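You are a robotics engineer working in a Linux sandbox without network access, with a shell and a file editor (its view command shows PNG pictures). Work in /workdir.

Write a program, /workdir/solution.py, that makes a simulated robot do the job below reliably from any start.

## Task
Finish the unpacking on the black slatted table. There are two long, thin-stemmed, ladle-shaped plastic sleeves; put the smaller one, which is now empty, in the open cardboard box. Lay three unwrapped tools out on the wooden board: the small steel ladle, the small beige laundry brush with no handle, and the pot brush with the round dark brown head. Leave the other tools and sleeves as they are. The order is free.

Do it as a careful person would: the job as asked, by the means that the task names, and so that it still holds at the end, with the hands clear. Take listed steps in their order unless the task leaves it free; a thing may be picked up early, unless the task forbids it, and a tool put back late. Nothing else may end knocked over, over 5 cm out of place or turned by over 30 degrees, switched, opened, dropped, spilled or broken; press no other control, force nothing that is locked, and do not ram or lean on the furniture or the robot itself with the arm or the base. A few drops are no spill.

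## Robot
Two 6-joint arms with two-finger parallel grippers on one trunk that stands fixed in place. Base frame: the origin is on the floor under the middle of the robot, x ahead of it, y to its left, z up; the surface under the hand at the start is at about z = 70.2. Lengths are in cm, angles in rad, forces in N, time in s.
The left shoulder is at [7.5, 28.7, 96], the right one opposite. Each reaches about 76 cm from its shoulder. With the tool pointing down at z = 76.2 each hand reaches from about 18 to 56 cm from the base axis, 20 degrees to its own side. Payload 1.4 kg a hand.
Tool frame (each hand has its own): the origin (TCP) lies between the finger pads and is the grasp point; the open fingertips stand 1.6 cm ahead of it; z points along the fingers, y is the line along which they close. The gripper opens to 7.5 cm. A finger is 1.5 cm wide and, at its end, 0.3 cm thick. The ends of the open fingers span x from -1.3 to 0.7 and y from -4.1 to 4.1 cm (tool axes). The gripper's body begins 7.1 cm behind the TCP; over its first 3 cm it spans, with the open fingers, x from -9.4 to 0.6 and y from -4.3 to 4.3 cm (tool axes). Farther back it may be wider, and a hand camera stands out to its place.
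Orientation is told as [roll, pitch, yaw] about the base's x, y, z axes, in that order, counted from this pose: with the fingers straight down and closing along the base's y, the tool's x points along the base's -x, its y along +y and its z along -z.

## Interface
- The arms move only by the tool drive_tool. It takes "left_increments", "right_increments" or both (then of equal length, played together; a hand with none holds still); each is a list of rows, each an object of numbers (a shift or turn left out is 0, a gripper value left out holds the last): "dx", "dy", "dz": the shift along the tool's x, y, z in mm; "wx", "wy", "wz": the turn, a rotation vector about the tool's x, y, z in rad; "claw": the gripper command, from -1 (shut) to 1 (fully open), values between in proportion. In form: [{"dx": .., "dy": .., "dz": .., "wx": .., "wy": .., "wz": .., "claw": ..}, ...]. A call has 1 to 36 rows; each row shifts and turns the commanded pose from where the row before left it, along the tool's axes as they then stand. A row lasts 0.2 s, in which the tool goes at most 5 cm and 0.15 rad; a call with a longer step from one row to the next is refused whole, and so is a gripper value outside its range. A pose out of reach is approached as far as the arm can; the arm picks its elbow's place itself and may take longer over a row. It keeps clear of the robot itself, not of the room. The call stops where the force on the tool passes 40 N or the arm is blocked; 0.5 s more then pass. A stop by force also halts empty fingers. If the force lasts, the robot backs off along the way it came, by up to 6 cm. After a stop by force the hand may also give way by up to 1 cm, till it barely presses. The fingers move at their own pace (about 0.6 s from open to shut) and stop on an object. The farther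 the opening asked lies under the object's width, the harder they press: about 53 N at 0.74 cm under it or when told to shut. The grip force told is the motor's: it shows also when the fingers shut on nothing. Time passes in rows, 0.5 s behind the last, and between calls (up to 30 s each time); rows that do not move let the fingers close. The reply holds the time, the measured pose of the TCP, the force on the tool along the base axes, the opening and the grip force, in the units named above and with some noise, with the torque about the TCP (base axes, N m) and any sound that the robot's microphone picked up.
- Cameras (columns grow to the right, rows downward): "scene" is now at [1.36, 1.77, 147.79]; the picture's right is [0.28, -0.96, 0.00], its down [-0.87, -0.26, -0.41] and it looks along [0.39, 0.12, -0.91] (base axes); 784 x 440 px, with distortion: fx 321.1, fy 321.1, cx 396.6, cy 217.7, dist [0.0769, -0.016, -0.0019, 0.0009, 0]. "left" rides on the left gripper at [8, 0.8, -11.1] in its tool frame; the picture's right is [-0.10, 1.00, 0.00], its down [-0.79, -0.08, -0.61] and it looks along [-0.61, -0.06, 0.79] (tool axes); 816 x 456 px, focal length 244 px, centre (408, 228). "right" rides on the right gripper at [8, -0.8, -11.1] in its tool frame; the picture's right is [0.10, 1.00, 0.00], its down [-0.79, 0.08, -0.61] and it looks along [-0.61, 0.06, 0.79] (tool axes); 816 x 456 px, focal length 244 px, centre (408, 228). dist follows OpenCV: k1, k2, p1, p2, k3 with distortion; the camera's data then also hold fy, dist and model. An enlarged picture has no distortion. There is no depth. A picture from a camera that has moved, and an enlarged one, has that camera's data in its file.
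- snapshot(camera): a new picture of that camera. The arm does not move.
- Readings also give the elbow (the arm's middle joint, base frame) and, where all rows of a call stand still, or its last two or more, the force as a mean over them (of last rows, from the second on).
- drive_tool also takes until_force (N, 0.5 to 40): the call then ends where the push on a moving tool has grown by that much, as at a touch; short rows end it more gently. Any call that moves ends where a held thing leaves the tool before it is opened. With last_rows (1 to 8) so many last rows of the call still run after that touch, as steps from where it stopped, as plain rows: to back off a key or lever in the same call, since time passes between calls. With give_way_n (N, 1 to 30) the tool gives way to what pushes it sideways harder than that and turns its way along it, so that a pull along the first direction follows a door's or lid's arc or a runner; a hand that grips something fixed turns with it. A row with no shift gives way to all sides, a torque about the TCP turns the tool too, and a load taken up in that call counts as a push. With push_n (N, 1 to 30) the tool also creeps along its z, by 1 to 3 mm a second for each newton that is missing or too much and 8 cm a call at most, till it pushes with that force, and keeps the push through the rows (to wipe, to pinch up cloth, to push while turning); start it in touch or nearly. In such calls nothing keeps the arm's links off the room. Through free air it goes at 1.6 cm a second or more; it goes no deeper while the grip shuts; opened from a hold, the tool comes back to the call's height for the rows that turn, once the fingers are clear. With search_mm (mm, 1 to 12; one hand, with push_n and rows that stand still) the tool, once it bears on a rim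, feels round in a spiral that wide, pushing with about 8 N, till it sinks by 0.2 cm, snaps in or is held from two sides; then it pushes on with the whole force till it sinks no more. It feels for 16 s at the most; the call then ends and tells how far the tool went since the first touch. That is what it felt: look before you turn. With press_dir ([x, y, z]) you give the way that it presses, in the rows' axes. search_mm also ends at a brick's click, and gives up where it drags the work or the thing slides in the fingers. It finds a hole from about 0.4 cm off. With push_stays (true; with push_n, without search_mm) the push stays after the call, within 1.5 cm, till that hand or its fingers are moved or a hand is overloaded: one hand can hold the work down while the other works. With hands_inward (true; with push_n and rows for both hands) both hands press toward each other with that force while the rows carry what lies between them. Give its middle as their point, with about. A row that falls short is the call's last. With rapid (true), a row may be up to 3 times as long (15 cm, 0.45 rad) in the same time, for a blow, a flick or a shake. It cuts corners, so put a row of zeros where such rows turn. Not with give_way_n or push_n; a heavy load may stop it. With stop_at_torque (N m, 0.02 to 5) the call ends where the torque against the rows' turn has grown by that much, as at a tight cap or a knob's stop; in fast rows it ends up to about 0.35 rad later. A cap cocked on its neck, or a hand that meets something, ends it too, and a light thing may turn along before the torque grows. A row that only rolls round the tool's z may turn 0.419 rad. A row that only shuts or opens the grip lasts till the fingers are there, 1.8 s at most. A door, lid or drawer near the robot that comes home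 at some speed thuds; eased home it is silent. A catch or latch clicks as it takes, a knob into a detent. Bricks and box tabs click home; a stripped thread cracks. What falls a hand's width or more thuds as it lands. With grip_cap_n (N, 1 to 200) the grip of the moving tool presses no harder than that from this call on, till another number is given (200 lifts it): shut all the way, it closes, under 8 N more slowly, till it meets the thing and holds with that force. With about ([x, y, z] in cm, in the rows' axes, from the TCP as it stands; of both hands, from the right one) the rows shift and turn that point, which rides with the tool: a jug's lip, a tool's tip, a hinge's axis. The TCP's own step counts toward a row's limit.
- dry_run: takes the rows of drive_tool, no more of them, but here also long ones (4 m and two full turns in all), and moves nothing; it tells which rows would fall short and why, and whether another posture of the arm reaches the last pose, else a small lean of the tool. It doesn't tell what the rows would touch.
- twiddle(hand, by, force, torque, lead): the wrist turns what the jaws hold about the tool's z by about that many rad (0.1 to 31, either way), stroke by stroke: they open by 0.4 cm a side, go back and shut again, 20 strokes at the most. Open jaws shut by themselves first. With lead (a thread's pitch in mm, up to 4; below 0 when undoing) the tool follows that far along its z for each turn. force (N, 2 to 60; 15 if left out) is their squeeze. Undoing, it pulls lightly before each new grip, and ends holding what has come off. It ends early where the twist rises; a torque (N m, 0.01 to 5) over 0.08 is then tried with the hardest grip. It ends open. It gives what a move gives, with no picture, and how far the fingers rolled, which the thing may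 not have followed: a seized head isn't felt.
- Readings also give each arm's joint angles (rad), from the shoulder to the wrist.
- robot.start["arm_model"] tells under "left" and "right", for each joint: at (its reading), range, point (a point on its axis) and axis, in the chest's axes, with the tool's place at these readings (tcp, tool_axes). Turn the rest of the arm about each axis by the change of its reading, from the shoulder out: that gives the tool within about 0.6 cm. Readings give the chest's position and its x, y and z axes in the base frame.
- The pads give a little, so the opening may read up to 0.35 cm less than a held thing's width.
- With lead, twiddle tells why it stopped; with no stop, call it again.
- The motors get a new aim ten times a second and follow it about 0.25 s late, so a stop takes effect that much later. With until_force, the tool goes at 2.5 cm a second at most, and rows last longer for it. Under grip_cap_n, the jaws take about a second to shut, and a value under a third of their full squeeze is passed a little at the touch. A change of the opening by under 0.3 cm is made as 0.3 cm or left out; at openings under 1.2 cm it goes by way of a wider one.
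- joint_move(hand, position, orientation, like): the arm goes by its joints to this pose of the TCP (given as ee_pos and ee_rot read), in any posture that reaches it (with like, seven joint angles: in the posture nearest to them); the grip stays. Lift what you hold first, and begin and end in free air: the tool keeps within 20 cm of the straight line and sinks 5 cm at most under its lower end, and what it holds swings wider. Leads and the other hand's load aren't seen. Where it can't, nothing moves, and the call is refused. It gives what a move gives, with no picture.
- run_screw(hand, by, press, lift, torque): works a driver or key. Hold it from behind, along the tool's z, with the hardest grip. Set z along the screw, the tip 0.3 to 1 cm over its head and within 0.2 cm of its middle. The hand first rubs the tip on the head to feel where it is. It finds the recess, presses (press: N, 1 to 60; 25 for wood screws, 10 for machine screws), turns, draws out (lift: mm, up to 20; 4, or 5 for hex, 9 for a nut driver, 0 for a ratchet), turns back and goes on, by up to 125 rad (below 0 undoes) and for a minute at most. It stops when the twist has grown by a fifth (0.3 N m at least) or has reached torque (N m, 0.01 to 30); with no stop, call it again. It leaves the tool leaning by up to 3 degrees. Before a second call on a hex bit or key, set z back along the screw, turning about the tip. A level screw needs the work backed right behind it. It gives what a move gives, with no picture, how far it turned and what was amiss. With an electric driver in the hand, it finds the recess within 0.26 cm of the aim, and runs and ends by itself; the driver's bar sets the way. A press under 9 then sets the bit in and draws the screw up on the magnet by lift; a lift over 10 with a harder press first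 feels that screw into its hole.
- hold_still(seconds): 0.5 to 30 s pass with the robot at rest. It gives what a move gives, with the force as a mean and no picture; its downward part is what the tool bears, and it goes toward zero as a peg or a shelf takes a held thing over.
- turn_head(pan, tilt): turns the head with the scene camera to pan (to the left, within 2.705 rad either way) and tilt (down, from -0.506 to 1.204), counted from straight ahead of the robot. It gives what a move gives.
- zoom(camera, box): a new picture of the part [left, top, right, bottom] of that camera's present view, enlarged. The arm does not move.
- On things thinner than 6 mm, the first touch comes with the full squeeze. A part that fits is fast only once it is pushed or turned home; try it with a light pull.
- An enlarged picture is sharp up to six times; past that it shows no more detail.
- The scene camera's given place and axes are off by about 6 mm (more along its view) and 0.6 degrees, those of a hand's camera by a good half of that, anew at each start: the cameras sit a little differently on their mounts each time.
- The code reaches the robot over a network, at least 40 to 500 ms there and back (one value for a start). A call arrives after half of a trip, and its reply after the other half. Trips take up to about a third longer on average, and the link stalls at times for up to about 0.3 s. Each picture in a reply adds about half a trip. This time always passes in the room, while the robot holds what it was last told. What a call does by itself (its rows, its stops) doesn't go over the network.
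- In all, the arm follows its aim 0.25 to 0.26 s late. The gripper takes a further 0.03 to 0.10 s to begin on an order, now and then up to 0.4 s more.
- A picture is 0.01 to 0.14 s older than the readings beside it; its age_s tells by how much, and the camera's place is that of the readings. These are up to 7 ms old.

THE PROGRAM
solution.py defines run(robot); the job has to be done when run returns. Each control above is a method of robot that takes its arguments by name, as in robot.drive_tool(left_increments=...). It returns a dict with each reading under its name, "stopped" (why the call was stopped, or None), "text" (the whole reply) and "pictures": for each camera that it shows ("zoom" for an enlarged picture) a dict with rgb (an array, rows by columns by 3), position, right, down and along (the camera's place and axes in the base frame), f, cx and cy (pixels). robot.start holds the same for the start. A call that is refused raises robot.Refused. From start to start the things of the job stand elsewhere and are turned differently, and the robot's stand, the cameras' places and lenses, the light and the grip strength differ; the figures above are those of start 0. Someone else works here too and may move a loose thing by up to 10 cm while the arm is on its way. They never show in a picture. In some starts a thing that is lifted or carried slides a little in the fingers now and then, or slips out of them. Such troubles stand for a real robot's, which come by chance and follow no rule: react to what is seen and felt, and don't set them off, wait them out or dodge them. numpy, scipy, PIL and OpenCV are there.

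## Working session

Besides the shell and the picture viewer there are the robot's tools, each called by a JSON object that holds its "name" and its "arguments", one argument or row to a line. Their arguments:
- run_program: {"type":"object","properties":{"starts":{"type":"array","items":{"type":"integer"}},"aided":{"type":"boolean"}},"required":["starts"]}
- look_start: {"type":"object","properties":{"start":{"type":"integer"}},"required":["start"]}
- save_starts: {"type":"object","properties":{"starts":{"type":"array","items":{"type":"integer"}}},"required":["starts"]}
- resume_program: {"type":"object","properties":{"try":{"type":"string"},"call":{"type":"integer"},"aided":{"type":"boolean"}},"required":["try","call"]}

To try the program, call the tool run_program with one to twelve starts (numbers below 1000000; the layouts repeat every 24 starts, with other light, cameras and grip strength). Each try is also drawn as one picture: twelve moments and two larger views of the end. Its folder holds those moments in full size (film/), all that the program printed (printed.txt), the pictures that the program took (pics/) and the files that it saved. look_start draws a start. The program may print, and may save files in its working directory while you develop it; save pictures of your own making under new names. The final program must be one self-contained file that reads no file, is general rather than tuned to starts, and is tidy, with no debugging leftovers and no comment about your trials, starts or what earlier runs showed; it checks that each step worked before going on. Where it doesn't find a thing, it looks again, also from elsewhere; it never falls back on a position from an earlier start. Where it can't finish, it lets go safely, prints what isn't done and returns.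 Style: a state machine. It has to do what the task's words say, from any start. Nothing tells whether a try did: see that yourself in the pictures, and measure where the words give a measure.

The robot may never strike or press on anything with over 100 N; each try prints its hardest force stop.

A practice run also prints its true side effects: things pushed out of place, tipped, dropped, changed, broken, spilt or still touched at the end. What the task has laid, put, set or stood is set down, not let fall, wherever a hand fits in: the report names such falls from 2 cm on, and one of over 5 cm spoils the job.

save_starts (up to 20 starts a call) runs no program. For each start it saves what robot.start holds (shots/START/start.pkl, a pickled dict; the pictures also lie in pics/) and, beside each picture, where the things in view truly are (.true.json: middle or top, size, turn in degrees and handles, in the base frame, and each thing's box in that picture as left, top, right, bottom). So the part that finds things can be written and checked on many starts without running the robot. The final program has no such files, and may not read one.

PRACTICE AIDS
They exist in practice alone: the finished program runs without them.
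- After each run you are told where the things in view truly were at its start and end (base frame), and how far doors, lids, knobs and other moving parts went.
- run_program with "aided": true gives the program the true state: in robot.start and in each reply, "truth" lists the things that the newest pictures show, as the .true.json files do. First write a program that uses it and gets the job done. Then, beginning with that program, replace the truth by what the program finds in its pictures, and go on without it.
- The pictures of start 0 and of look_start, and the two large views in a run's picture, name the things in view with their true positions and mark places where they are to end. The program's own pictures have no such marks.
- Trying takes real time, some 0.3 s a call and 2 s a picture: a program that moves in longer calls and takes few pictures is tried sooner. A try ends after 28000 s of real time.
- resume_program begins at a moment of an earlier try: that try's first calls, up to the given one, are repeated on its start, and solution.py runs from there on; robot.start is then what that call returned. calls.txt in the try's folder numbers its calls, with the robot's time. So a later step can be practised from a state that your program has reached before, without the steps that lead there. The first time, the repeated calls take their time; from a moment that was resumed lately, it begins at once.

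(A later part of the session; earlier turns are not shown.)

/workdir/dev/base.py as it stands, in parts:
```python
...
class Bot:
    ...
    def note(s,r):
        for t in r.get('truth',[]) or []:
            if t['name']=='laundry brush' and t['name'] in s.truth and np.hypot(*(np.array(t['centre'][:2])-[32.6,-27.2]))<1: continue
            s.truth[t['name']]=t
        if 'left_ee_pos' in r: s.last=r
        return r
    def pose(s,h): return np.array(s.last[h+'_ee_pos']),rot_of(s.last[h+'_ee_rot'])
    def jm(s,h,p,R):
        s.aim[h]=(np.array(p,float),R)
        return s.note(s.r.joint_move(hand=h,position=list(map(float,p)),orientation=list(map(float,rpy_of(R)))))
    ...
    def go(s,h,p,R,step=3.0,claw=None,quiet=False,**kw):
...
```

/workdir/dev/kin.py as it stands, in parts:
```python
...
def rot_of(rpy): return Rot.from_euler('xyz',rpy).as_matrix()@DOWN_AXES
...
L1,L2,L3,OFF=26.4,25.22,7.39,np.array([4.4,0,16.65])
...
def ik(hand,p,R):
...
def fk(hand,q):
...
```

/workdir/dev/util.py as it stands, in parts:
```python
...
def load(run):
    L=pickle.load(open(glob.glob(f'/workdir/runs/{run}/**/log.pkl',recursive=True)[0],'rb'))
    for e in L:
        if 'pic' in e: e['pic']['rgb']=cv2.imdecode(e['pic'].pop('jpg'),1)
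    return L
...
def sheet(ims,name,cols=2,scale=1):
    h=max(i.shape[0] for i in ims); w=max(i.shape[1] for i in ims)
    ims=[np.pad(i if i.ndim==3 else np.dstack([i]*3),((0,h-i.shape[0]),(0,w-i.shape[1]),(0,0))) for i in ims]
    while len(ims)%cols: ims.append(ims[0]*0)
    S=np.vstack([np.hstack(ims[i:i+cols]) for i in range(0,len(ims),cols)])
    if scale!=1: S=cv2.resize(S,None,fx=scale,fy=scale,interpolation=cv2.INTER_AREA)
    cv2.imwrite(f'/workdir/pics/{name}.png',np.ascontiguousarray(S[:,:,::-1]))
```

View /workdir/pics/a.png

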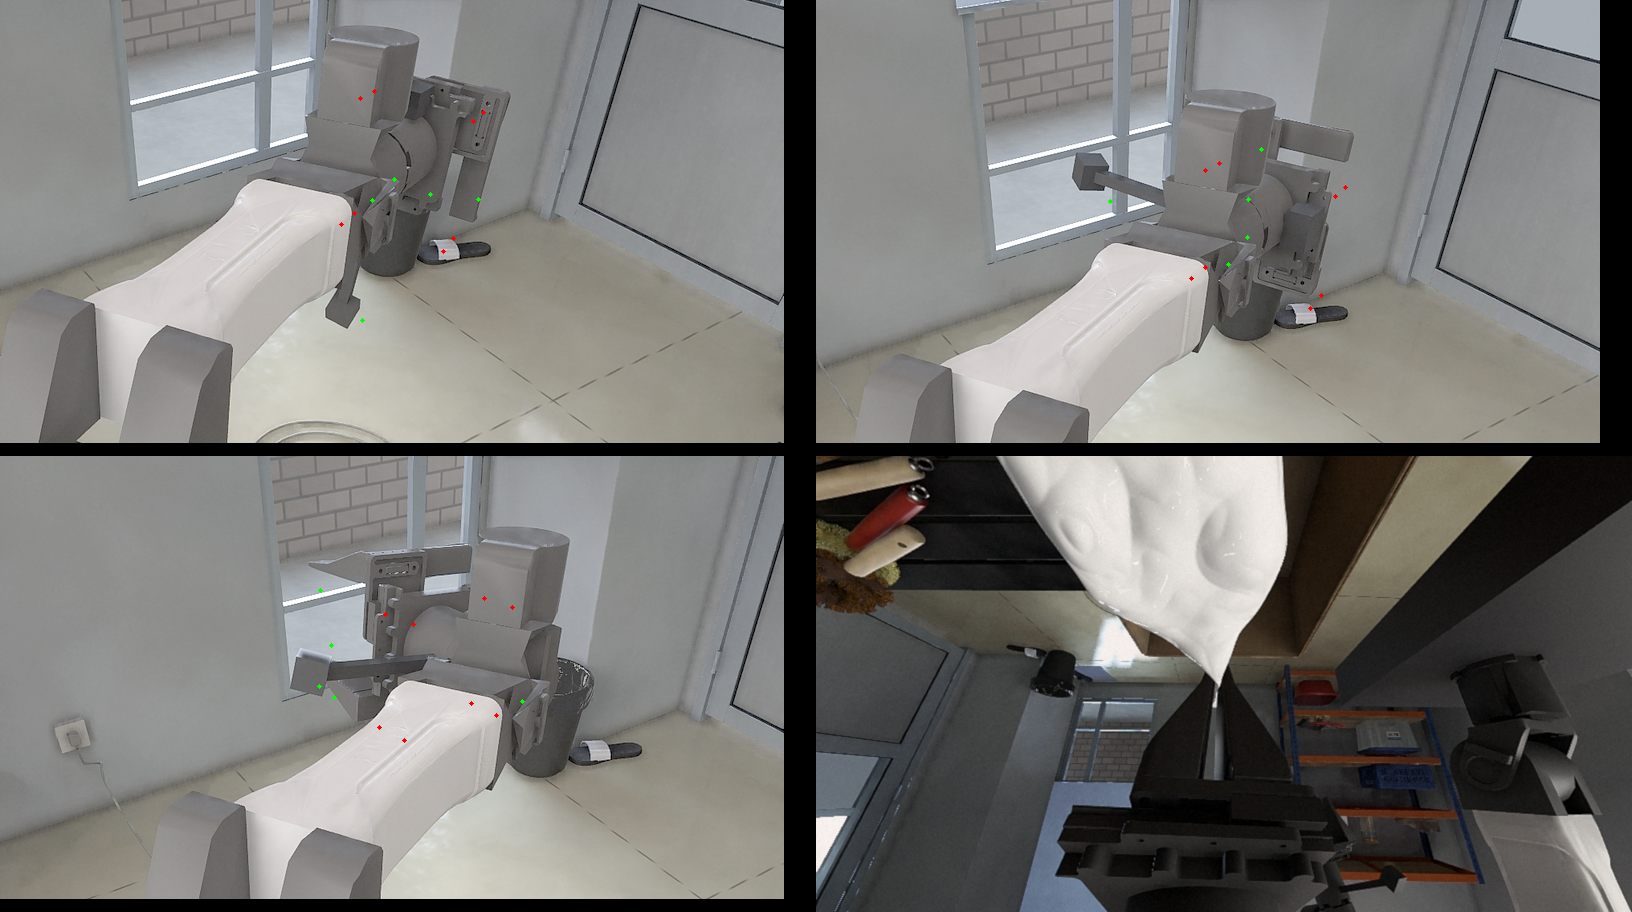

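```bash
cd /workdir; ls; ls dev runs; cat dev/kin.py dev/base.py dev/util.py dev/exp4.py dev/fitb.py
```

```text
dev
pics
runs
shots
solution.py
start0
tab.py
dev:
base.py
exp1.py
exp2.py
exp3.py
exp4.py
fitb.py
kin.py
util.py

runs:
002_start1
004_start0
006_start0
006_start2
006_start3
007_start0
008_start0
009_start0
009_start1
009_start10
009_start11
009_start2
009_start3
009_start4
009_start5
009_start6
009_start7
009_start8
009_start9
010_start0
import cv2
import numpy as np
from scipy.spatial.transform import Rotation as Rot
UP=np.array([0,0,1.0])
DOWN_AXES=np.diag([-1.0,1.0,-1.0])
def rot_of(rpy): return Rot.from_euler('xyz',rpy).as_matrix()@DOWN_AXES
def rpy_of(R): return Rot.from_matrix(R@DOWN_AXES).as_euler('xyz')
def tool(yaw,lean=0.0,roll=0.0):
    return Rot.from_euler('xyz',[roll,-lean,yaw]).as_matrix()@DOWN_AXES
def wrap(a): return (a+np.pi)%(2*np.pi)-np.pi
L1,L2,L3,OFF=26.4,25.22,7.39,np.array([4.4,0,16.65])
LO=np.array([-2.5,-1.5,.38,-1.5,-1.45,-2.02]); HI=np.array([2.5,2.0,3.0,1.5,1.45,2.02])
def ik(hand,p,R):
    base=np.array([6,30 if hand=='left' else -30,96.0])
    w=np.asarray(p)-R@OFF-base
    az=np.arctan2(w[1],w[0]); er=np.array([np.cos(az),np.sin(az),0]); et=np.cross(UP,er)
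    z=R[:,2]; side=np.arcsin(np.clip(z@et,-1,1))
    phi=np.arctan2(z@er,z[2])%(2*np.pi)
    r=w@er-2-L3*np.sin(phi); h=w[2]-L3*np.cos(phi)
    d=np.hypot(r,h)
    bend=np.arccos(np.clip((d*d-L1*L1-L2*L2)/(2*L1*L2),-1,np.cos(.14)))
    q2=np.arctan2(r,h)-np.arctan2(L2*np.sin(bend),L1+L2*np.cos(bend))
    q4=bend+0.2403; q5=phi-q2-q4
    n5=-np.cos(phi)*er+np.sin(phi)*UP
    roll=np.arctan2(np.cross(-n5,R[:,0])@z,-n5@R[:,0])
    return np.array([az,q2,q4,q5,side,roll]),L1+L2-d
def fk(hand,q):
    az,q2,q4,q5,side,roll=q
    er=np.array([np.cos(az),np.sin(az),0]); et=np.cross(UP,er)
    d=lambda a:np.sin(a)*er+np.cos(a)*UP
    phi=q2+q4+q5
    w=np.array([6,30 if hand=='left' else -30,96.0])+2*er+L1*d(q2)+L2*d(q2+q4-.2403)+L3*d(phi)
    z=np.cos(side)*d(phi)+np.sin(side)*et; x0=d(phi+np.pi/2)
    x=np.cos(roll)*x0+np.sin(roll)*np.cross(z,x0)
    R=np.column_stack([x,np.cross(z,x),z])
    return w+R@OFF,R
import pickle, cv2
class Bot:
    def __init__(s,robot):
        s.r=robot; s.last=robot.start; s.log=[]
        s.truth={}; s.aim={h:s.pose(h) for h in('left','right')}
        s.note(robot.start)
    def note(s,r):
        for t in r.get('truth',[]) or []:
            if t['name']=='laundry brush' and t['name'] in s.truth and np.hypot(*(np.array(t['centre'][:2])-[32.6,-27.2]))<1: continue
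            s.truth[t['name']]=t
        if 'left_ee_pos' in r: s.last=r
        return r
    def pose(s,h): return np.array(s.last[h+'_ee_pos']),rot_of(s.last[h+'_ee_rot'])
    def jm(s,h,p,R):
        s.aim[h]=(np.array(p,float),R)
        return s.note(s.r.joint_move(hand=h,position=list(map(float,p)),orientation=list(map(float,rpy_of(R)))))
    def park(s,h,az=1.2):
        s.jm(h,*fk(h,[az*(1 if h=='left' else -1),0,1.7,1.1,0,0]))
    def go(s,h,p,R,step=3.0,claw=None,quiet=False,**kw):
        p0,R0=s.aim[h]; p=np.array(p,float)
        rv=Rot.from_matrix(R0.T@R).as_rotvec()
        n=int(max(1,np.ceil(np.linalg.norm(p-p0)/step),np.ceil(np.linalg.norm(rv)/(0.04*step))))
        rows=[];pc,Rc=p0,R0
        for i in range(1,n+1):
            pn,Rn=fk(h,np.clip(ik(h,p0+(p-p0)*i/n,R0@Rot.from_rotvec(rv*i/n).as_matrix())[0],LO,HI))
            row=dict(zip(('dx','dy','dz','wx','wy','wz'),map(float,(*(Rc.T@(pn-pc)*10),*Rot.from_matrix(Rc.T@Rn).as_rotvec()))))
            if claw is not None: row['claw']=claw
            rows.append(row); pc,Rc=pn,Rn
        s.aim[h]=(pc,Rc)
        for i in range(0,n,36):
            r=s.note(s.r.drive_tool(**{h+'_increments':rows[i:i+36]},**kw))
            if r['stopped']: print('STOP',r['stopped']); s.aim[h]=s.pose(h); break
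        p1,R1=s.pose(h)
        if not quiet: print('go',h,p.round(1),'err',(p1-p).round(2),np.degrees(Rot.from_matrix(R1@R.T).as_rotvec()).round(1),'F',r[h+'_force'],'open',r[h+'_opening'],r[h+'_finger_force'])
        return r
    def keep(s,tag,r,cam):
        s.note(r)
        pic=dict(r['pictures'][cam]); pic['jpg']=cv2.imencode('.png',pic.pop('rgb'))[1]
        s.log.append(dict(tag=tag,pic=pic,state={k:v for k,v in s.last.items() if k not in('pictures','text','truth')},truth=dict(s.truth)))
        return r['pictures'][cam]
    def snap(s,tag,cam): return s.keep(tag,s.r.snapshot(camera=cam),cam)
    def zoom(s,tag,p,P,times,cam='scene'):
        d=np.array(P)-p['position']; z=d@p['along']; x,y=(d@p['right'])/z,(d@p['down'])/z
        if 'dist' in p:
            k=p['dist']; r2=x*x+y*y; g=1+k[0]*r2+k[1]*r2*r2; x,y=x*g,y*g
        H,W=p['rgb'].shape[:2]; w,h=W/times,H/times
        u=np.clip(p['cx']+p['f']*x-w/2,0,W-w); v=np.clip(p['cy']+p['f']*y-h/2,0,H-h)
        return s.keep(tag,s.r.zoom(camera=cam,box=[int(u),int(v),int(u+w),int(v+h)]),'zoom')
    def save(s): pickle.dump(s.log,open('log.pkl','wb'))
import pickle,cv2,numpy as np,glob
np.set_printoptions(precision=2,suppress=True,linewidth=160)
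def load(run):
    L=pickle.load(open(glob.glob(f'/workdir/runs/{run}/**/log.pkl',recursive=True)[0],'rb'))
    for e in L:
        if 'pic' in e: e['pic']['rgb']=cv2.imdecode(e['pic'].pop('jpg'),1)
    return L
def proj(p,P):
    d=np.asarray(P,float)-p['position']; z=d@p['along']; x,y=(d@p['right'])/z,(d@p['down'])/z
    if 'dist' in p:
        k=p['dist']; r2=x*x+y*y; g=1+k[0]*r2+k[1]*r2*r2
        x,y=x*g+2*k[2]*x*y+k[3]*(r2+2*x*x),y*g+k[2]*(r2+2*y*y)+2*k[3]*x*y
    return np.stack([p['cx']+p['f']*x,p['cy']+p.get('fy',p['f'])*y],-1)
def rect(t,z,size=None):
    a=np.radians(t['yaw']); u=np.array([np.cos(a),np.sin(a),0]); v=np.array([-u[1],u[0],0]); c=np.array([*t['centre'][:2],z]); s=size or t['size']
    return np.array([c+u*s[0]/2*i+v*s[1]/2*j for i,j in((1,1),(1,-1),(-1,-1),(-1,1))])
def sheet(ims,name,cols=2,scale=1):
    h=max(i.shape[0] for i in ims); w=max(i.shape[1] for i in ims)
    ims=[np.pad(i if i.ndim==3 else np.dstack([i]*3),((0,h-i.shape[0]),(0,w-i.shape[1]),(0,0))) for i in ims]
    while len(ims)%cols: ims.append(ims[0]*0)
    S=np.vstack([np.hstack(ims[i:i+cols]) for i in range(0,len(ims),cols)])
    if scale!=1: S=cv2.resize(S,None,fx=scale,fy=scale,interpolation=cv2.INTER_AREA)
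    cv2.imwrite(f'/workdir/pics/{name}.png',np.ascontiguousarray(S[:,:,::-1]))
def run(robot):
    b=Bot(robot)
    T=b.truth
    odd=T['wooden board']['centre'][0]>60
    for h,s in(('left',1),('right',-1)):
        p,R=b.pose(h)
        if p[2]<100: b.go(h,[p[0]+3,p[1],102],tool(0,0))
    b.jm('left',[15,52,104],tool(1.2)); b.jm('right',*(([15,-52,104],tool(-1.2)) if not odd else ([28,-15,104],tool(.6))))
    B=np.array(T['wooden board']['centre']); C=np.array(T['dispatch carton']['centre'])
    b.note(robot.turn_head(pan=-0.9 if odd else 0.0,tilt=1.0))
    p=b.snap('scene','scene')
    M=(B+C)/2
    b.zoom('wide',p,[45,-45,71] if odd else [50,-5,71],1.6)
    if not odd:
        for x in(36,70):
            for y in (16,-26): b.zoom('tile',p,[x,y,71],2.8)
    for n,t in(('wooden board',4),('dispatch carton',3),('sauce ladle',4),('laundry brush',6),('coir pot brush',6),('sauce ladle sleeve',4)):
        b.zoom(n,p,T[n]['centre'],t)
    b.save()
from util import *
from kin import *
from scipy.optimize import least_squares
from scipy.ndimage import map_coordinates, distance_transform_edt as edt
def woodmask(im):
    f=cv2.GaussianBlur(im,(0,0),0.7).astype(float)
    return f[...,0]-f[...,2]
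def moved(p,x,about):
    Q=Rot.from_rotvec(x[3:]).as_matrix(); q=dict(p)
    q['position']=about+Q@(p['position']-about)+x[:3]
    for k in('right','down','along'): q[k]=Q@p[k]
    return q
def fit(e,hand):
    p=e['pic']; t=e['truth']['wooden board']; W=woodmask(p['rgb'])
    tcp=np.array(e['state'][hand+'_ee_pos']) if hand else p['position']
    c=rect(t,72.4); x=np.zeros(6); cen=c.mean(0)
    for it,rng in enumerate((25,12,5,3)):
        q=moved(p,x,tcp); obs=[]
        for i in range(4):
            a,b=c[i],c[(i+1)%4]; n=(a+b)/2-cen; n/=np.linalg.norm(n)
            facing=(q['position']-a)@n>0
            for s in np.linspace(.1,.9,40):
                P=a+(b-a)*s+([0,0,-1.95] if facing else [0,0,-.2])
                if (P-q['position'])@q['along']<3: continue
                u=proj(q,P); d=proj(q,P+(b-a)*.01)-u; d/=np.linalg.norm(d); m=np.array([d[1],-d[0]])
                if m@(proj(q,P+n*.1)-u)<0: m=-m
                if not(5<u[0]<W.shape[1]-5 and 5<u[1]<W.shape[0]-5): continue
                k=np.arange(-rng,rng+.01,.25); pts=u+k[:,None]*m
                v=map_coordinates(W,[pts[:,1],pts[:,0]],order=1); g=-np.gradient(v)
                j=g.argmax()
                if g[j]>3: obs.append((P,pts[j],m))
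        if len(obs)<20: return None
        P,U,M=map(np.array,zip(*obs))
        f=lambda x:np.r_[((proj(moved(p,x,tcp),P)-U)*M).sum(1),x[:3]/1.0,x[3:]/.1]
        r=least_squares(f,x,loss='cauchy',f_scale=rng/5); x=r.x
    return x,len(obs),np.median(abs(r.fun))
if __name__=='__main__':
  for run in('006_start0','006_start2','006_start3'):
    print(run)
    for e in load(run):
        h={'rb':'right','lb':'left'}.get(e['tag'])
        if h:
            r=fit(e,h)
            if r is None: continue
            x=r[0]; R=rot_of(e['state'][h+'_ee_rot'])
            print(h,np.array(e['state'][h+'_ee_pos']),np.array(e['state'][h+'_ee_rot']),'dpos',x[:3],'drot',np.degrees(x[3:]),'tool:',R.T@x[:3],R.T@np.degrees(x[3:]),r[1],round(r[2],2))
```

View /workdir/start0/pics/000_scene.png

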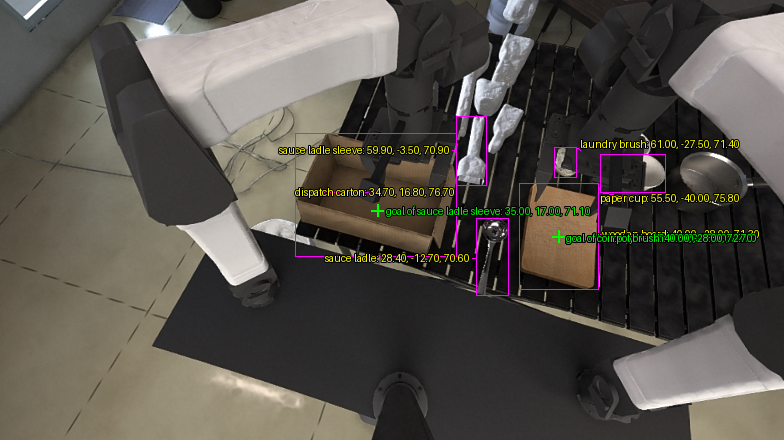

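```bash
cd /workdir/dev; python - <<'E'
s=open('base.py').read()
s=s.replace("    def keep(s,tag,r,cam):","""    def gq(s,goals):
        rows={}
        for h,qs in goals.items():
            pc,Rc=s.aim[h]; qa=ik(h,pc,Rc)[0]; rows[h]=[]
            for qb in qs:
                qb=np.array(qb,float); n=int(np.ceil(max(abs(qb-qa).max()/.07,1)))
                for i in range(1,n+1):
                    pn,Rn=fk(h,qa+(qb-qa)*i/n)
                    rows[h].append(dict(zip(('dx','dy','dz','wx','wy','wz'),map(float,(*(Rc.T@(pn-pc)*10),*Rot.from_matrix(Rc.T@Rn).as_rotvec())))))
                    pc,Rc=pn,Rn
                qa=qb
            s.aim[h]=(pc,Rc)
        n=max(map(len,rows.values()))
        for h in rows: rows[h]+=[{'dx':0.0}]*(n-len(rows[h]))
        for i in range(0,n,36):
            r=s.note(s.r.drive_tool(**{h+'_increments':rows[h][i:i+36] for h in rows}))
            if r['stopped']: print('STOP',r['stopped']); break
        for h in rows:
            e=s.pose(h)[0]-s.aim[h][0]
            if np.linalg.norm(e)>1.5: print(h,'err',e.round(1))
    def keep(s,tag,r,cam):""")
open('base.py','w').write(s)
s=open('exp4.py').read()
a=s.index("    for h,s in(('left',1)"); b=s.index("    B=np.array")
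s=s[:a]+"""    g={}
    for h,s in(('left',1),('right',-1)):
        q=ik(h,*b.pose(h))[0]
        g[h]=[[q[0]+s*.1,0,1.7,1.1,0,0],[s*1.2 if not(odd and s<0) else .6,0,1.7,1.1,0,0]]
    b.gq(g)
"""+s[b:]
open('exp4.py','w').write(s)
E
cat kin.py base.py exp4.py > ../solution.py
```

```text
(no output)
```

{"name": "run_program", "arguments": {
  "starts": [10],
  "aided": true
}}

```text
start 10: the program ran to its end; ended at 5 s after 14 calls; force stops 0; side effects: none; picture: runs/011_start10/film.png
truly, at the start (base frame, cm): sauce ladle sleeve middle [54.9, 1.5, 70.9]; dispatch carton middle [26.9, 21.6, 76.7], turned 90.0 degrees; sauce ladle middle [27.4, -7.2, 70.8], turned -23.0 degrees; wooden board middle [35.0, -23.0, 71.3], turned 0.0 degrees; laundry brush middle [58.9, -17.7, 71.4], turned -113.0 degrees; coir pot brush middle [72.7, 32.1, 74.6], turned 16.0 degrees; paper cup middle [50.5, -35.0, 75.8], turned -90.0 degrees; burnt milk pan middle [57.0, -60.0, 75.1], turned -80.0 degrees; oil dish middle [63.5, -36.5, 72.5], turned -90.0 degrees
truly, at the end (base frame, cm): sauce ladle sleeve middle [54.9, 1.5, 70.9]; dispatch carton middle [26.9, 21.6, 76.7], turned 90.0 degrees; sauce ladle middle [27.4, -7.2, 70.8], turned -23.0 degrees; wooden board middle [35.0, -23.0, 71.3], turned 0.0 degrees; laundry brush middle [58.9, -17.7, 71.4], turned -113.0 degrees; coir pot brush middle [72.7, 32.1, 74.6], turned 16.0 degrees; paper cup middle [50.5, -35.0, 75.8], turned -90.0 degrees; burnt milk pan middle [57.0, -60.0, 75.1], turned -80.0 degrees; oil dish middle [63.5, -36.5, 72.5], turned -90.0 degrees
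left err [  6.7 -27.4 -13.8]
right err [  7.6  27.7 -13.3]
```

```bash
cd /workdir/dev; cat ../runs/011_start10/calls.txt | cut -c1-300 | head; python - <<'E'
from kin import *
import pickle
s=pickle.load(open('../shots/10/start.pkl','rb'))
for h in('left','right'):
    print(s[h+'_joint angles'],ik(h,s[h+'_ee_pos'],rot_of(s[h+'_ee_rot'])), s[h+'_ee_pos'],s[h+'_ee_rot'],s[h+'_elbow'])
print(s['text'][:1500])
E
```

```text
1 0.9 s drive_tool
2 2.1 s turn_head
3 2.3 s snapshot
4 2.6 s zoom
5 2.8 s zoom
6 3.1 s zoom
7 3.3 s zoom
8 3.6 s zoom
9 3.8 s zoom
10 4.1 s zoom
[0.003, -0.904, 0.0, 2.862, 0.506, 1.59, -0.267] (array([-0.00388454, -0.90353154,  2.86237992,  0.50558072,  0.02077159,
        0.26541041]), np.float64(38.312700146716)) [23.95, 31.43, 87.25] [0.227, -0.644, -0.338] [-12.7, 30.1, 112.3]
[-0.005, -0.894, 0.0, 2.854, 0.473, 1.566, -0.284] (array([-0.00583198, -0.89407379,  2.85367244,  0.47290833,  0.00856331,
       -0.28637638]), np.float64(38.09652380272214)) [24.81, -31.21, 87.8] [-0.23, -0.677, 0.365] [-12.59, -29.9, 112.49]
time: 0.0
left_ee_pos: [23.95, 31.43, 87.25]
left_ee_rot: [0.227, -0.644, -0.338]
left_force: [-0.4, -0.5, 0.7]
left_moment: [0.03, 0.0, 0.02]
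left_opening: 7.49
left_finger_force: 0.0
left_joint angles: [0.003, -0.904, 0.0, 2.862, 0.506, 1.59, -0.267]
left_elbow: [-12.7, 30.1, 112.3]
right_ee_pos: [24.81, -31.21, 87.8]
right_ee_rot: [-0.23, -0.677, 0.365]
right_force: [1.0, -0.1, -0.4]
right_moment: [0.01, 0.04, -0.04]
right_opening: 7.49
right_finger_force: 0.1
right_joint angles: [-0.005, -0.894, 0.0, 2.854, 0.473, 1.566, -0.284]
right_elbow: [-12.59, -29.9, 112.49]
chest position: [-0.01, 0.01, 96.02]
chest axes: [[1.0, 0.0, 0.0], [0.0, 1.0, 0.0], [0.0, 0.0, 1.0]]
head pan, tilt: [0.188, 1.068]
```

View /workdir/runs/011_start10/film.png

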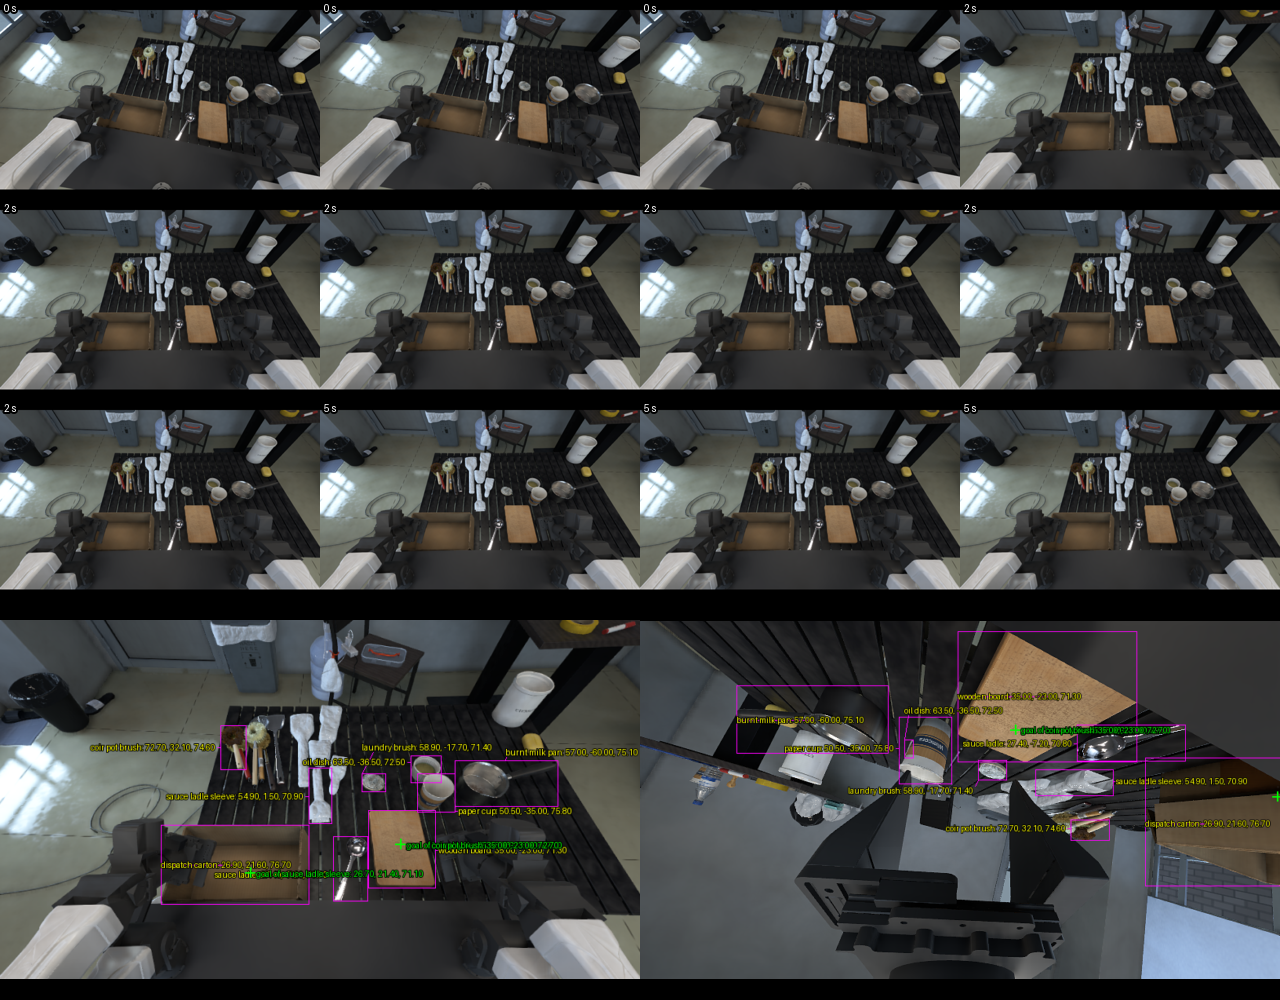

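```bash
cd /workdir/dev; cat > exp5.py <<'E'
def run(robot):
    b=Bot(robot)
    for h in('left',):
        p,R=b.pose(h)
        for d in([0,0,2],[2,0,0],[2,0,2],[0,2,0],[0,0,-1],[4,0,0]):
            v=R.T@np.array(d,float)*10
            print(d,robot.dry_run(**{h+'_increments':[dict(dx=v[0],dy=v[1],dz=v[2])]})['text'][:400])
    q=ik('left',*b.pose('left'))[0]
    try:
        b.jm('left',*fk('left',[q[0],0,1.7,1.1,0,0])); print(b.pose('left')[0],b.last['text'][:300])
    except robot.Refused as e: print('refused',e)
    r=b.go('right',b.pose('right')[0]+[2,0,2],b.pose('right')[1]); print(r['text'][:600])
E
cat kin.py base.py exp5.py > ../solution.py
```

```text
(no output)
```

{"name": "run_program", "arguments": {
  "starts": [10],
  "aided": true
}}

```text
start 10: the program ran to its end; ended at 4 s after 8 calls; force stops 0; side effects: none; picture: runs/012_start10/film.png
truly, at the start (base frame, cm): sauce ladle sleeve middle [54.9, 1.5, 70.9]; dispatch carton middle [26.9, 21.6, 76.7], turned 90.0 degrees; sauce ladle middle [27.4, -7.2, 70.8], turned -23.0 degrees; wooden board middle [35.0, -23.0, 71.3], turned 0.0 degrees; laundry brush middle [58.9, -17.7, 71.4], turned -113.0 degrees; coir pot brush middle [72.7, 32.1, 74.6], turned 16.0 degrees; paper cup middle [50.5, -35.0, 75.8], turned -90.0 degrees; burnt milk pan middle [57.0, -60.0, 75.1], turned -80.0 degrees; oil dish middle [63.5, -36.5, 72.5], turned -90.0 degrees
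truly, at the end (base frame, cm): sauce ladle sleeve middle [54.9, 1.5, 70.9]; dispatch carton middle [26.9, 21.6, 76.7], turned 90.0 degrees; sauce ladle middle [27.4, -7.2, 70.8], turned -23.0 degrees; wooden board middle [35.0, -23.0, 71.3], turned 0.0 degrees; laundry brush middle [58.9, -17.7, 71.4], turned -113.0 degrees; coir pot brush middle [72.7, 32.1, 74.6], turned 16.0 degrees; paper cup middle [50.5, -35.0, 75.8], turned -90.0 degrees; burnt milk pan middle [57.0, -60.0, 75.1], turned -80.0 degrees; oil dish middle [63.5, -36.5, 72.5], turned -90.0 degrees
[0, 0, 2] left hand would fall short: row 1 (row 1: the arm would meet the robot's body; short by 1.9 cm and 0.0 rad; no clear posture reaches the last pose from here; it does with the tool turned by [-0.192, 0.07, -0.157] rad about the base axes)
[2, 0, 0] every row is in reach
[2, 0, 2] left hand would fall short: row 1 (row 1: the arm would meet the robot's body; short by 2.6 cm and 0.0 rad; no clear posture reaches the last pose from here; it does with the tool turned by [-0.192, 0.07, -0.157] rad about the base axes)
[0, 2, 0] every row is in reach
[0, 0, -1] left hand would fall short: row 1 (row 1: the arm would meet the robot's body; short by 1.0 cm and 0.0 rad; no clear posture reaches the last pose from here; it does with the tool turned by [-0.192, 0.07, -0.157] rad about the base axes)
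[4, 0, 0] every row is in reach
[ 36.84  29.8  101.03] time: 2.6
left_ee_pos: [36.84, 29.8, 101.03]
left_ee_rot: [0.007, -0.346, -0.012]
left_force: [-5.3, 0.2, -2.8]
left_moment: [0.01, -0.03, -0.02]
left_opening: 7.49
left_finger_force: 0.0
left_joint angles: [0.01, -0.009, 0.0, 1.712, 1.094, 1.578, -0.002]
left_elbow: [7.8, 29.99, 122.39]
right_ee_po
go right [ 26.8 -31.2  89.8] err [-1.94  0.01 -2.  ] [-0.   1.   0.1] F [-1.2, -0.3, -2.4] open 7.49 0.0
time: 3.5
left_ee_pos: [36.84, 29.8, 101.04]
left_ee_rot: [0.007, -0.346, -0.012]
left_force: [-4.0, -0.2, -3.1]
left_moment: [0.01, -0.02, 0.0]
left_opening: 7.49
left_finger_force: 0.1
left_joint angles: [0.01, -0.009, 0.0, 1.712, 1.094, 1.578, -0.002]
left_elbow: [7.8, 29.99, 122.39]
right_ee_pos: [24.86, -31.21, 87.78]
right_ee_rot: [-0.223, -0.659, 0.36]
right_force: [-1.2, -0.3, -2.4]
right_moment: [-0.04, 0.08, -0.01]
right_opening: 7.49
right_finger_force: 0.0
right_joint angles: [-0.003, -0.866, 0.0, 2.84, 0.476, 1.566, -0.284]
right_elbow: [-12.1, -29.9, 113.08]
right hand out of rea
```

```bash
cd /workdir/dev; python - <<'E'
s=open('exp4.py').read()
a=s.index("    g={}"); b=s.index("    B=np.array")
s=s[:a]+"""    for h,s in(('left',1),('right',-1)):
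        q=ik(h,*b.pose(h))[0]
        if b.pose(h)[0][2]<98: b.jm(h,*fk(h,[q[0],0,1.7,1.1,0,0]))
    b.gq({h:[[s*1.2 if not(odd and s<0) else .6,0,1.7,1.1,0,0]] for h,s in(('left',1),('right',-1))})
"""+s[b:]
open('exp4.py','w').write(s)
E
cat kin.py base.py exp4.py > ../solution.py
```

```text
(no output)
```

{"name": "run_program", "arguments": {
  "starts": [10,1,12],
  "aided": true
}}

```text
start 10: the program ran to its end; ended at 12 s after 16 calls; force stops 0; side effects: none; picture: runs/013_start10/film.png
truly, at the start (base frame, cm): sauce ladle sleeve middle [54.9, 1.5, 70.9]; dispatch carton middle [26.9, 21.6, 76.7], turned 90.0 degrees; sauce ladle middle [27.4, -7.2, 70.8], turned -23.0 degrees; wooden board middle [35.0, -23.0, 71.3], turned 0.0 degrees; laundry brush middle [58.9, -17.7, 71.4], turned -113.0 degrees; coir pot brush middle [72.7, 32.1, 74.6], turned 16.0 degrees; paper cup middle [50.5, -35.0, 75.8], turned -90.0 degrees; burnt milk pan middle [57.0, -60.0, 75.1], turned -80.0 degrees; oil dish middle [63.5, -36.5, 72.5], turned -90.0 degrees
truly, at the end (base frame, cm): sauce ladle sleeve middle [54.9, 1.5, 70.9]; dispatch carton middle [26.9, 21.6, 76.7], turned 90.0 degrees; sauce ladle middle [27.4, -7.2, 70.8], turned -23.0 degrees; wooden board middle [35.0, -23.0, 71.3], turned 0.0 degrees; laundry brush middle [58.9, -17.7, 71.4], turned -113.0 degrees; coir pot brush middle [72.7, 32.1, 74.6], turned 16.0 degrees

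start 1: the program ran to its end; ended at 10 s after 10 calls; force stops 0; side effects: none; picture: runs/013_start1/film.png
truly, at the start (base frame, cm): sauce ladle sleeve middle [45.0, -40.1, 70.9]; dispatch carton middle [48.7, -76.2, 76.7], turned -128.0 degrees; sauce ladle middle [71.6, -58.3, 70.5], turned 134.0 degrees; wooden board middle [76.4, -36.8, 71.3], turned 135.0 degrees; laundry brush middle [47.9, -20.4, 71.4], turned -36.0 degrees; coir pot brush middle [10.8, -49.1, 74.6], turned 151.0 degrees; nylon pot brush middle [17.9, -46.0, 73.9], turned 139.0 degrees; laundry brush sleeve middle [33.0, -27.5, 71.8]; ladle sleeve middle [26.4, -30.2, 71.1]; skimmer middle [16.7, -41.0, 71.3], turned 150.0 degrees; sisal pot brush middle [18.2, -44.2, 71.9], turned 144.0 degrees; wok turner middle [17.7, -36.0, 71.1], turned 145.0 degrees; laundry brush middle [32.6, -27.2, 71.4], turned 137.0 degrees; red-handled pot brush middle [13.7, -49.2, 71.6], turned 156.0 degrees; flat brush middle [43.8, -29.6, 71.5], turned 124.0 degrees; flat brush sleeve middle [44.0, -29.9, 71.0]
truly, at the end (base frame, cm): sauce ladle sleeve middle [45.0, -40.1, 70.9]; dispatch carton middle [48.7, -76.2, 76.7], turned -128.0 degrees; sauce ladle middle [71.6, -58.3, 70.5], turned 134.0 degrees; wooden board middle [76.4, -36.8, 71.3], turned 135.0 degrees; laundry brush middle [47.9, -20.4, 71.4], turned -36.0 degrees; coir pot brush middle [10.8, -49.1, 74.6], turned 151.0 degrees; shoe brush middle [25.6, -12.3, 71.3], turned 125.0 degrees; shoe brush sleeve middle [24.7, -13.8, 71.4]; shoe brush middle [22.9, -15.1, 71.9], turned 126.0 degrees; laundry brush sleeve middle [33.0, -27.5, 71.8]; laundry brush middle [32.6, -27.2, 71.4], turned 137.0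 degrees; ladle sleeve middle [26.4, -30.2, 71.1]; flat brush middle [43.8, -29.6, 71.5], turned 124.0 degrees; flat brush middle [43.9, -29.9, 70.6], turned 123.0 degrees; flat brush sleeve middle [44.0, -29.9, 71.0]; wok turner middle [17.7, -36.0, 71.1], turned 145.0 degrees

start 12: the program ran to its end; ended at 13 s after 16 calls; force stops 0; side effects: none; picture: runs/013_start12/film.png
truly, at the start (base frame, cm): sauce ladle sleeve middle [54.9, -8.5, 70.9]; dispatch carton middle [26.9, 15.4, 76.7], turned -90.0 degrees; sauce ladle middle [31.5, -12.8, 70.8], turned -174.0 degrees; wooden board middle [35.0, -33.0, 71.3], turned 0.0 degrees; laundry brush middle [64.7, -28.0, 71.4], turned 41.0 degrees; coir pot brush middle [72.7, 22.1, 74.6], turned 16.0 degrees; paper cup middle [50.5, -45.0, 75.8], turned -90.0 degrees; flat brush sleeve middle [62.8, -15.0, 71.0]; oil dish middle [63.5, -46.5, 72.5], turned -90.0 degrees; red-handled pot brush middle [70.6, 20.1, 71.6], turned 21.0 degrees; nylon pot brush middle [69.8, 14.8, 73.9], turned 4.0 degrees; skimmer middle [74.2, 12.2, 71.3], turned 15.0 degrees; sisal pot brush middle [70.8, 13.4, 71.9], turned 9.0 degrees; laundry brush sleeve middle [72.3, -8.9, 71.8]; burnt milk pan middle [57.0, -70.0, 75.1], turned -80.0 degrees
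truly, at the end (base frame, cm): sauce ladle sleeve middle [54.9, -8.5, 70.9]; dispatch carton middle [26.9, 15.4, 76.7], turned -90.0 degrees; sauce ladle middle [31.5, -12.8, 70.8], turned -174.0 degrees; wooden board middle [35.0, -33.0, 71.3], turned 0.0 degrees; laundry brush middle [64.7, -28.0, 71.4], turned 41.0 degrees; coir pot brush middle [72.7, 22.1, 74.6], turned 16.0 degrees; paper cup middle [50.5, -45.0, 75.8], turned -90.0 degrees
```

```bash
cd /workdir/dev; python - <<'E'
from util import *
L=load('013_start10'); L1=load('013_start1')
print([e['tag'] for e in L])
sheet([e['pic']['rgb'] for e in L if e['tag'] in('tile',)]+[L1[0]['pic']['rgb'],L1[1]['pic']['rgb']],'a',2)
E
```

```text
['scene', 'wide', 'tile', 'tile', 'tile', 'tile', 'wooden board', 'dispatch carton', 'sauce ladle', 'laundry brush', 'coir pot brush', 'sauce ladle sleeve']
```

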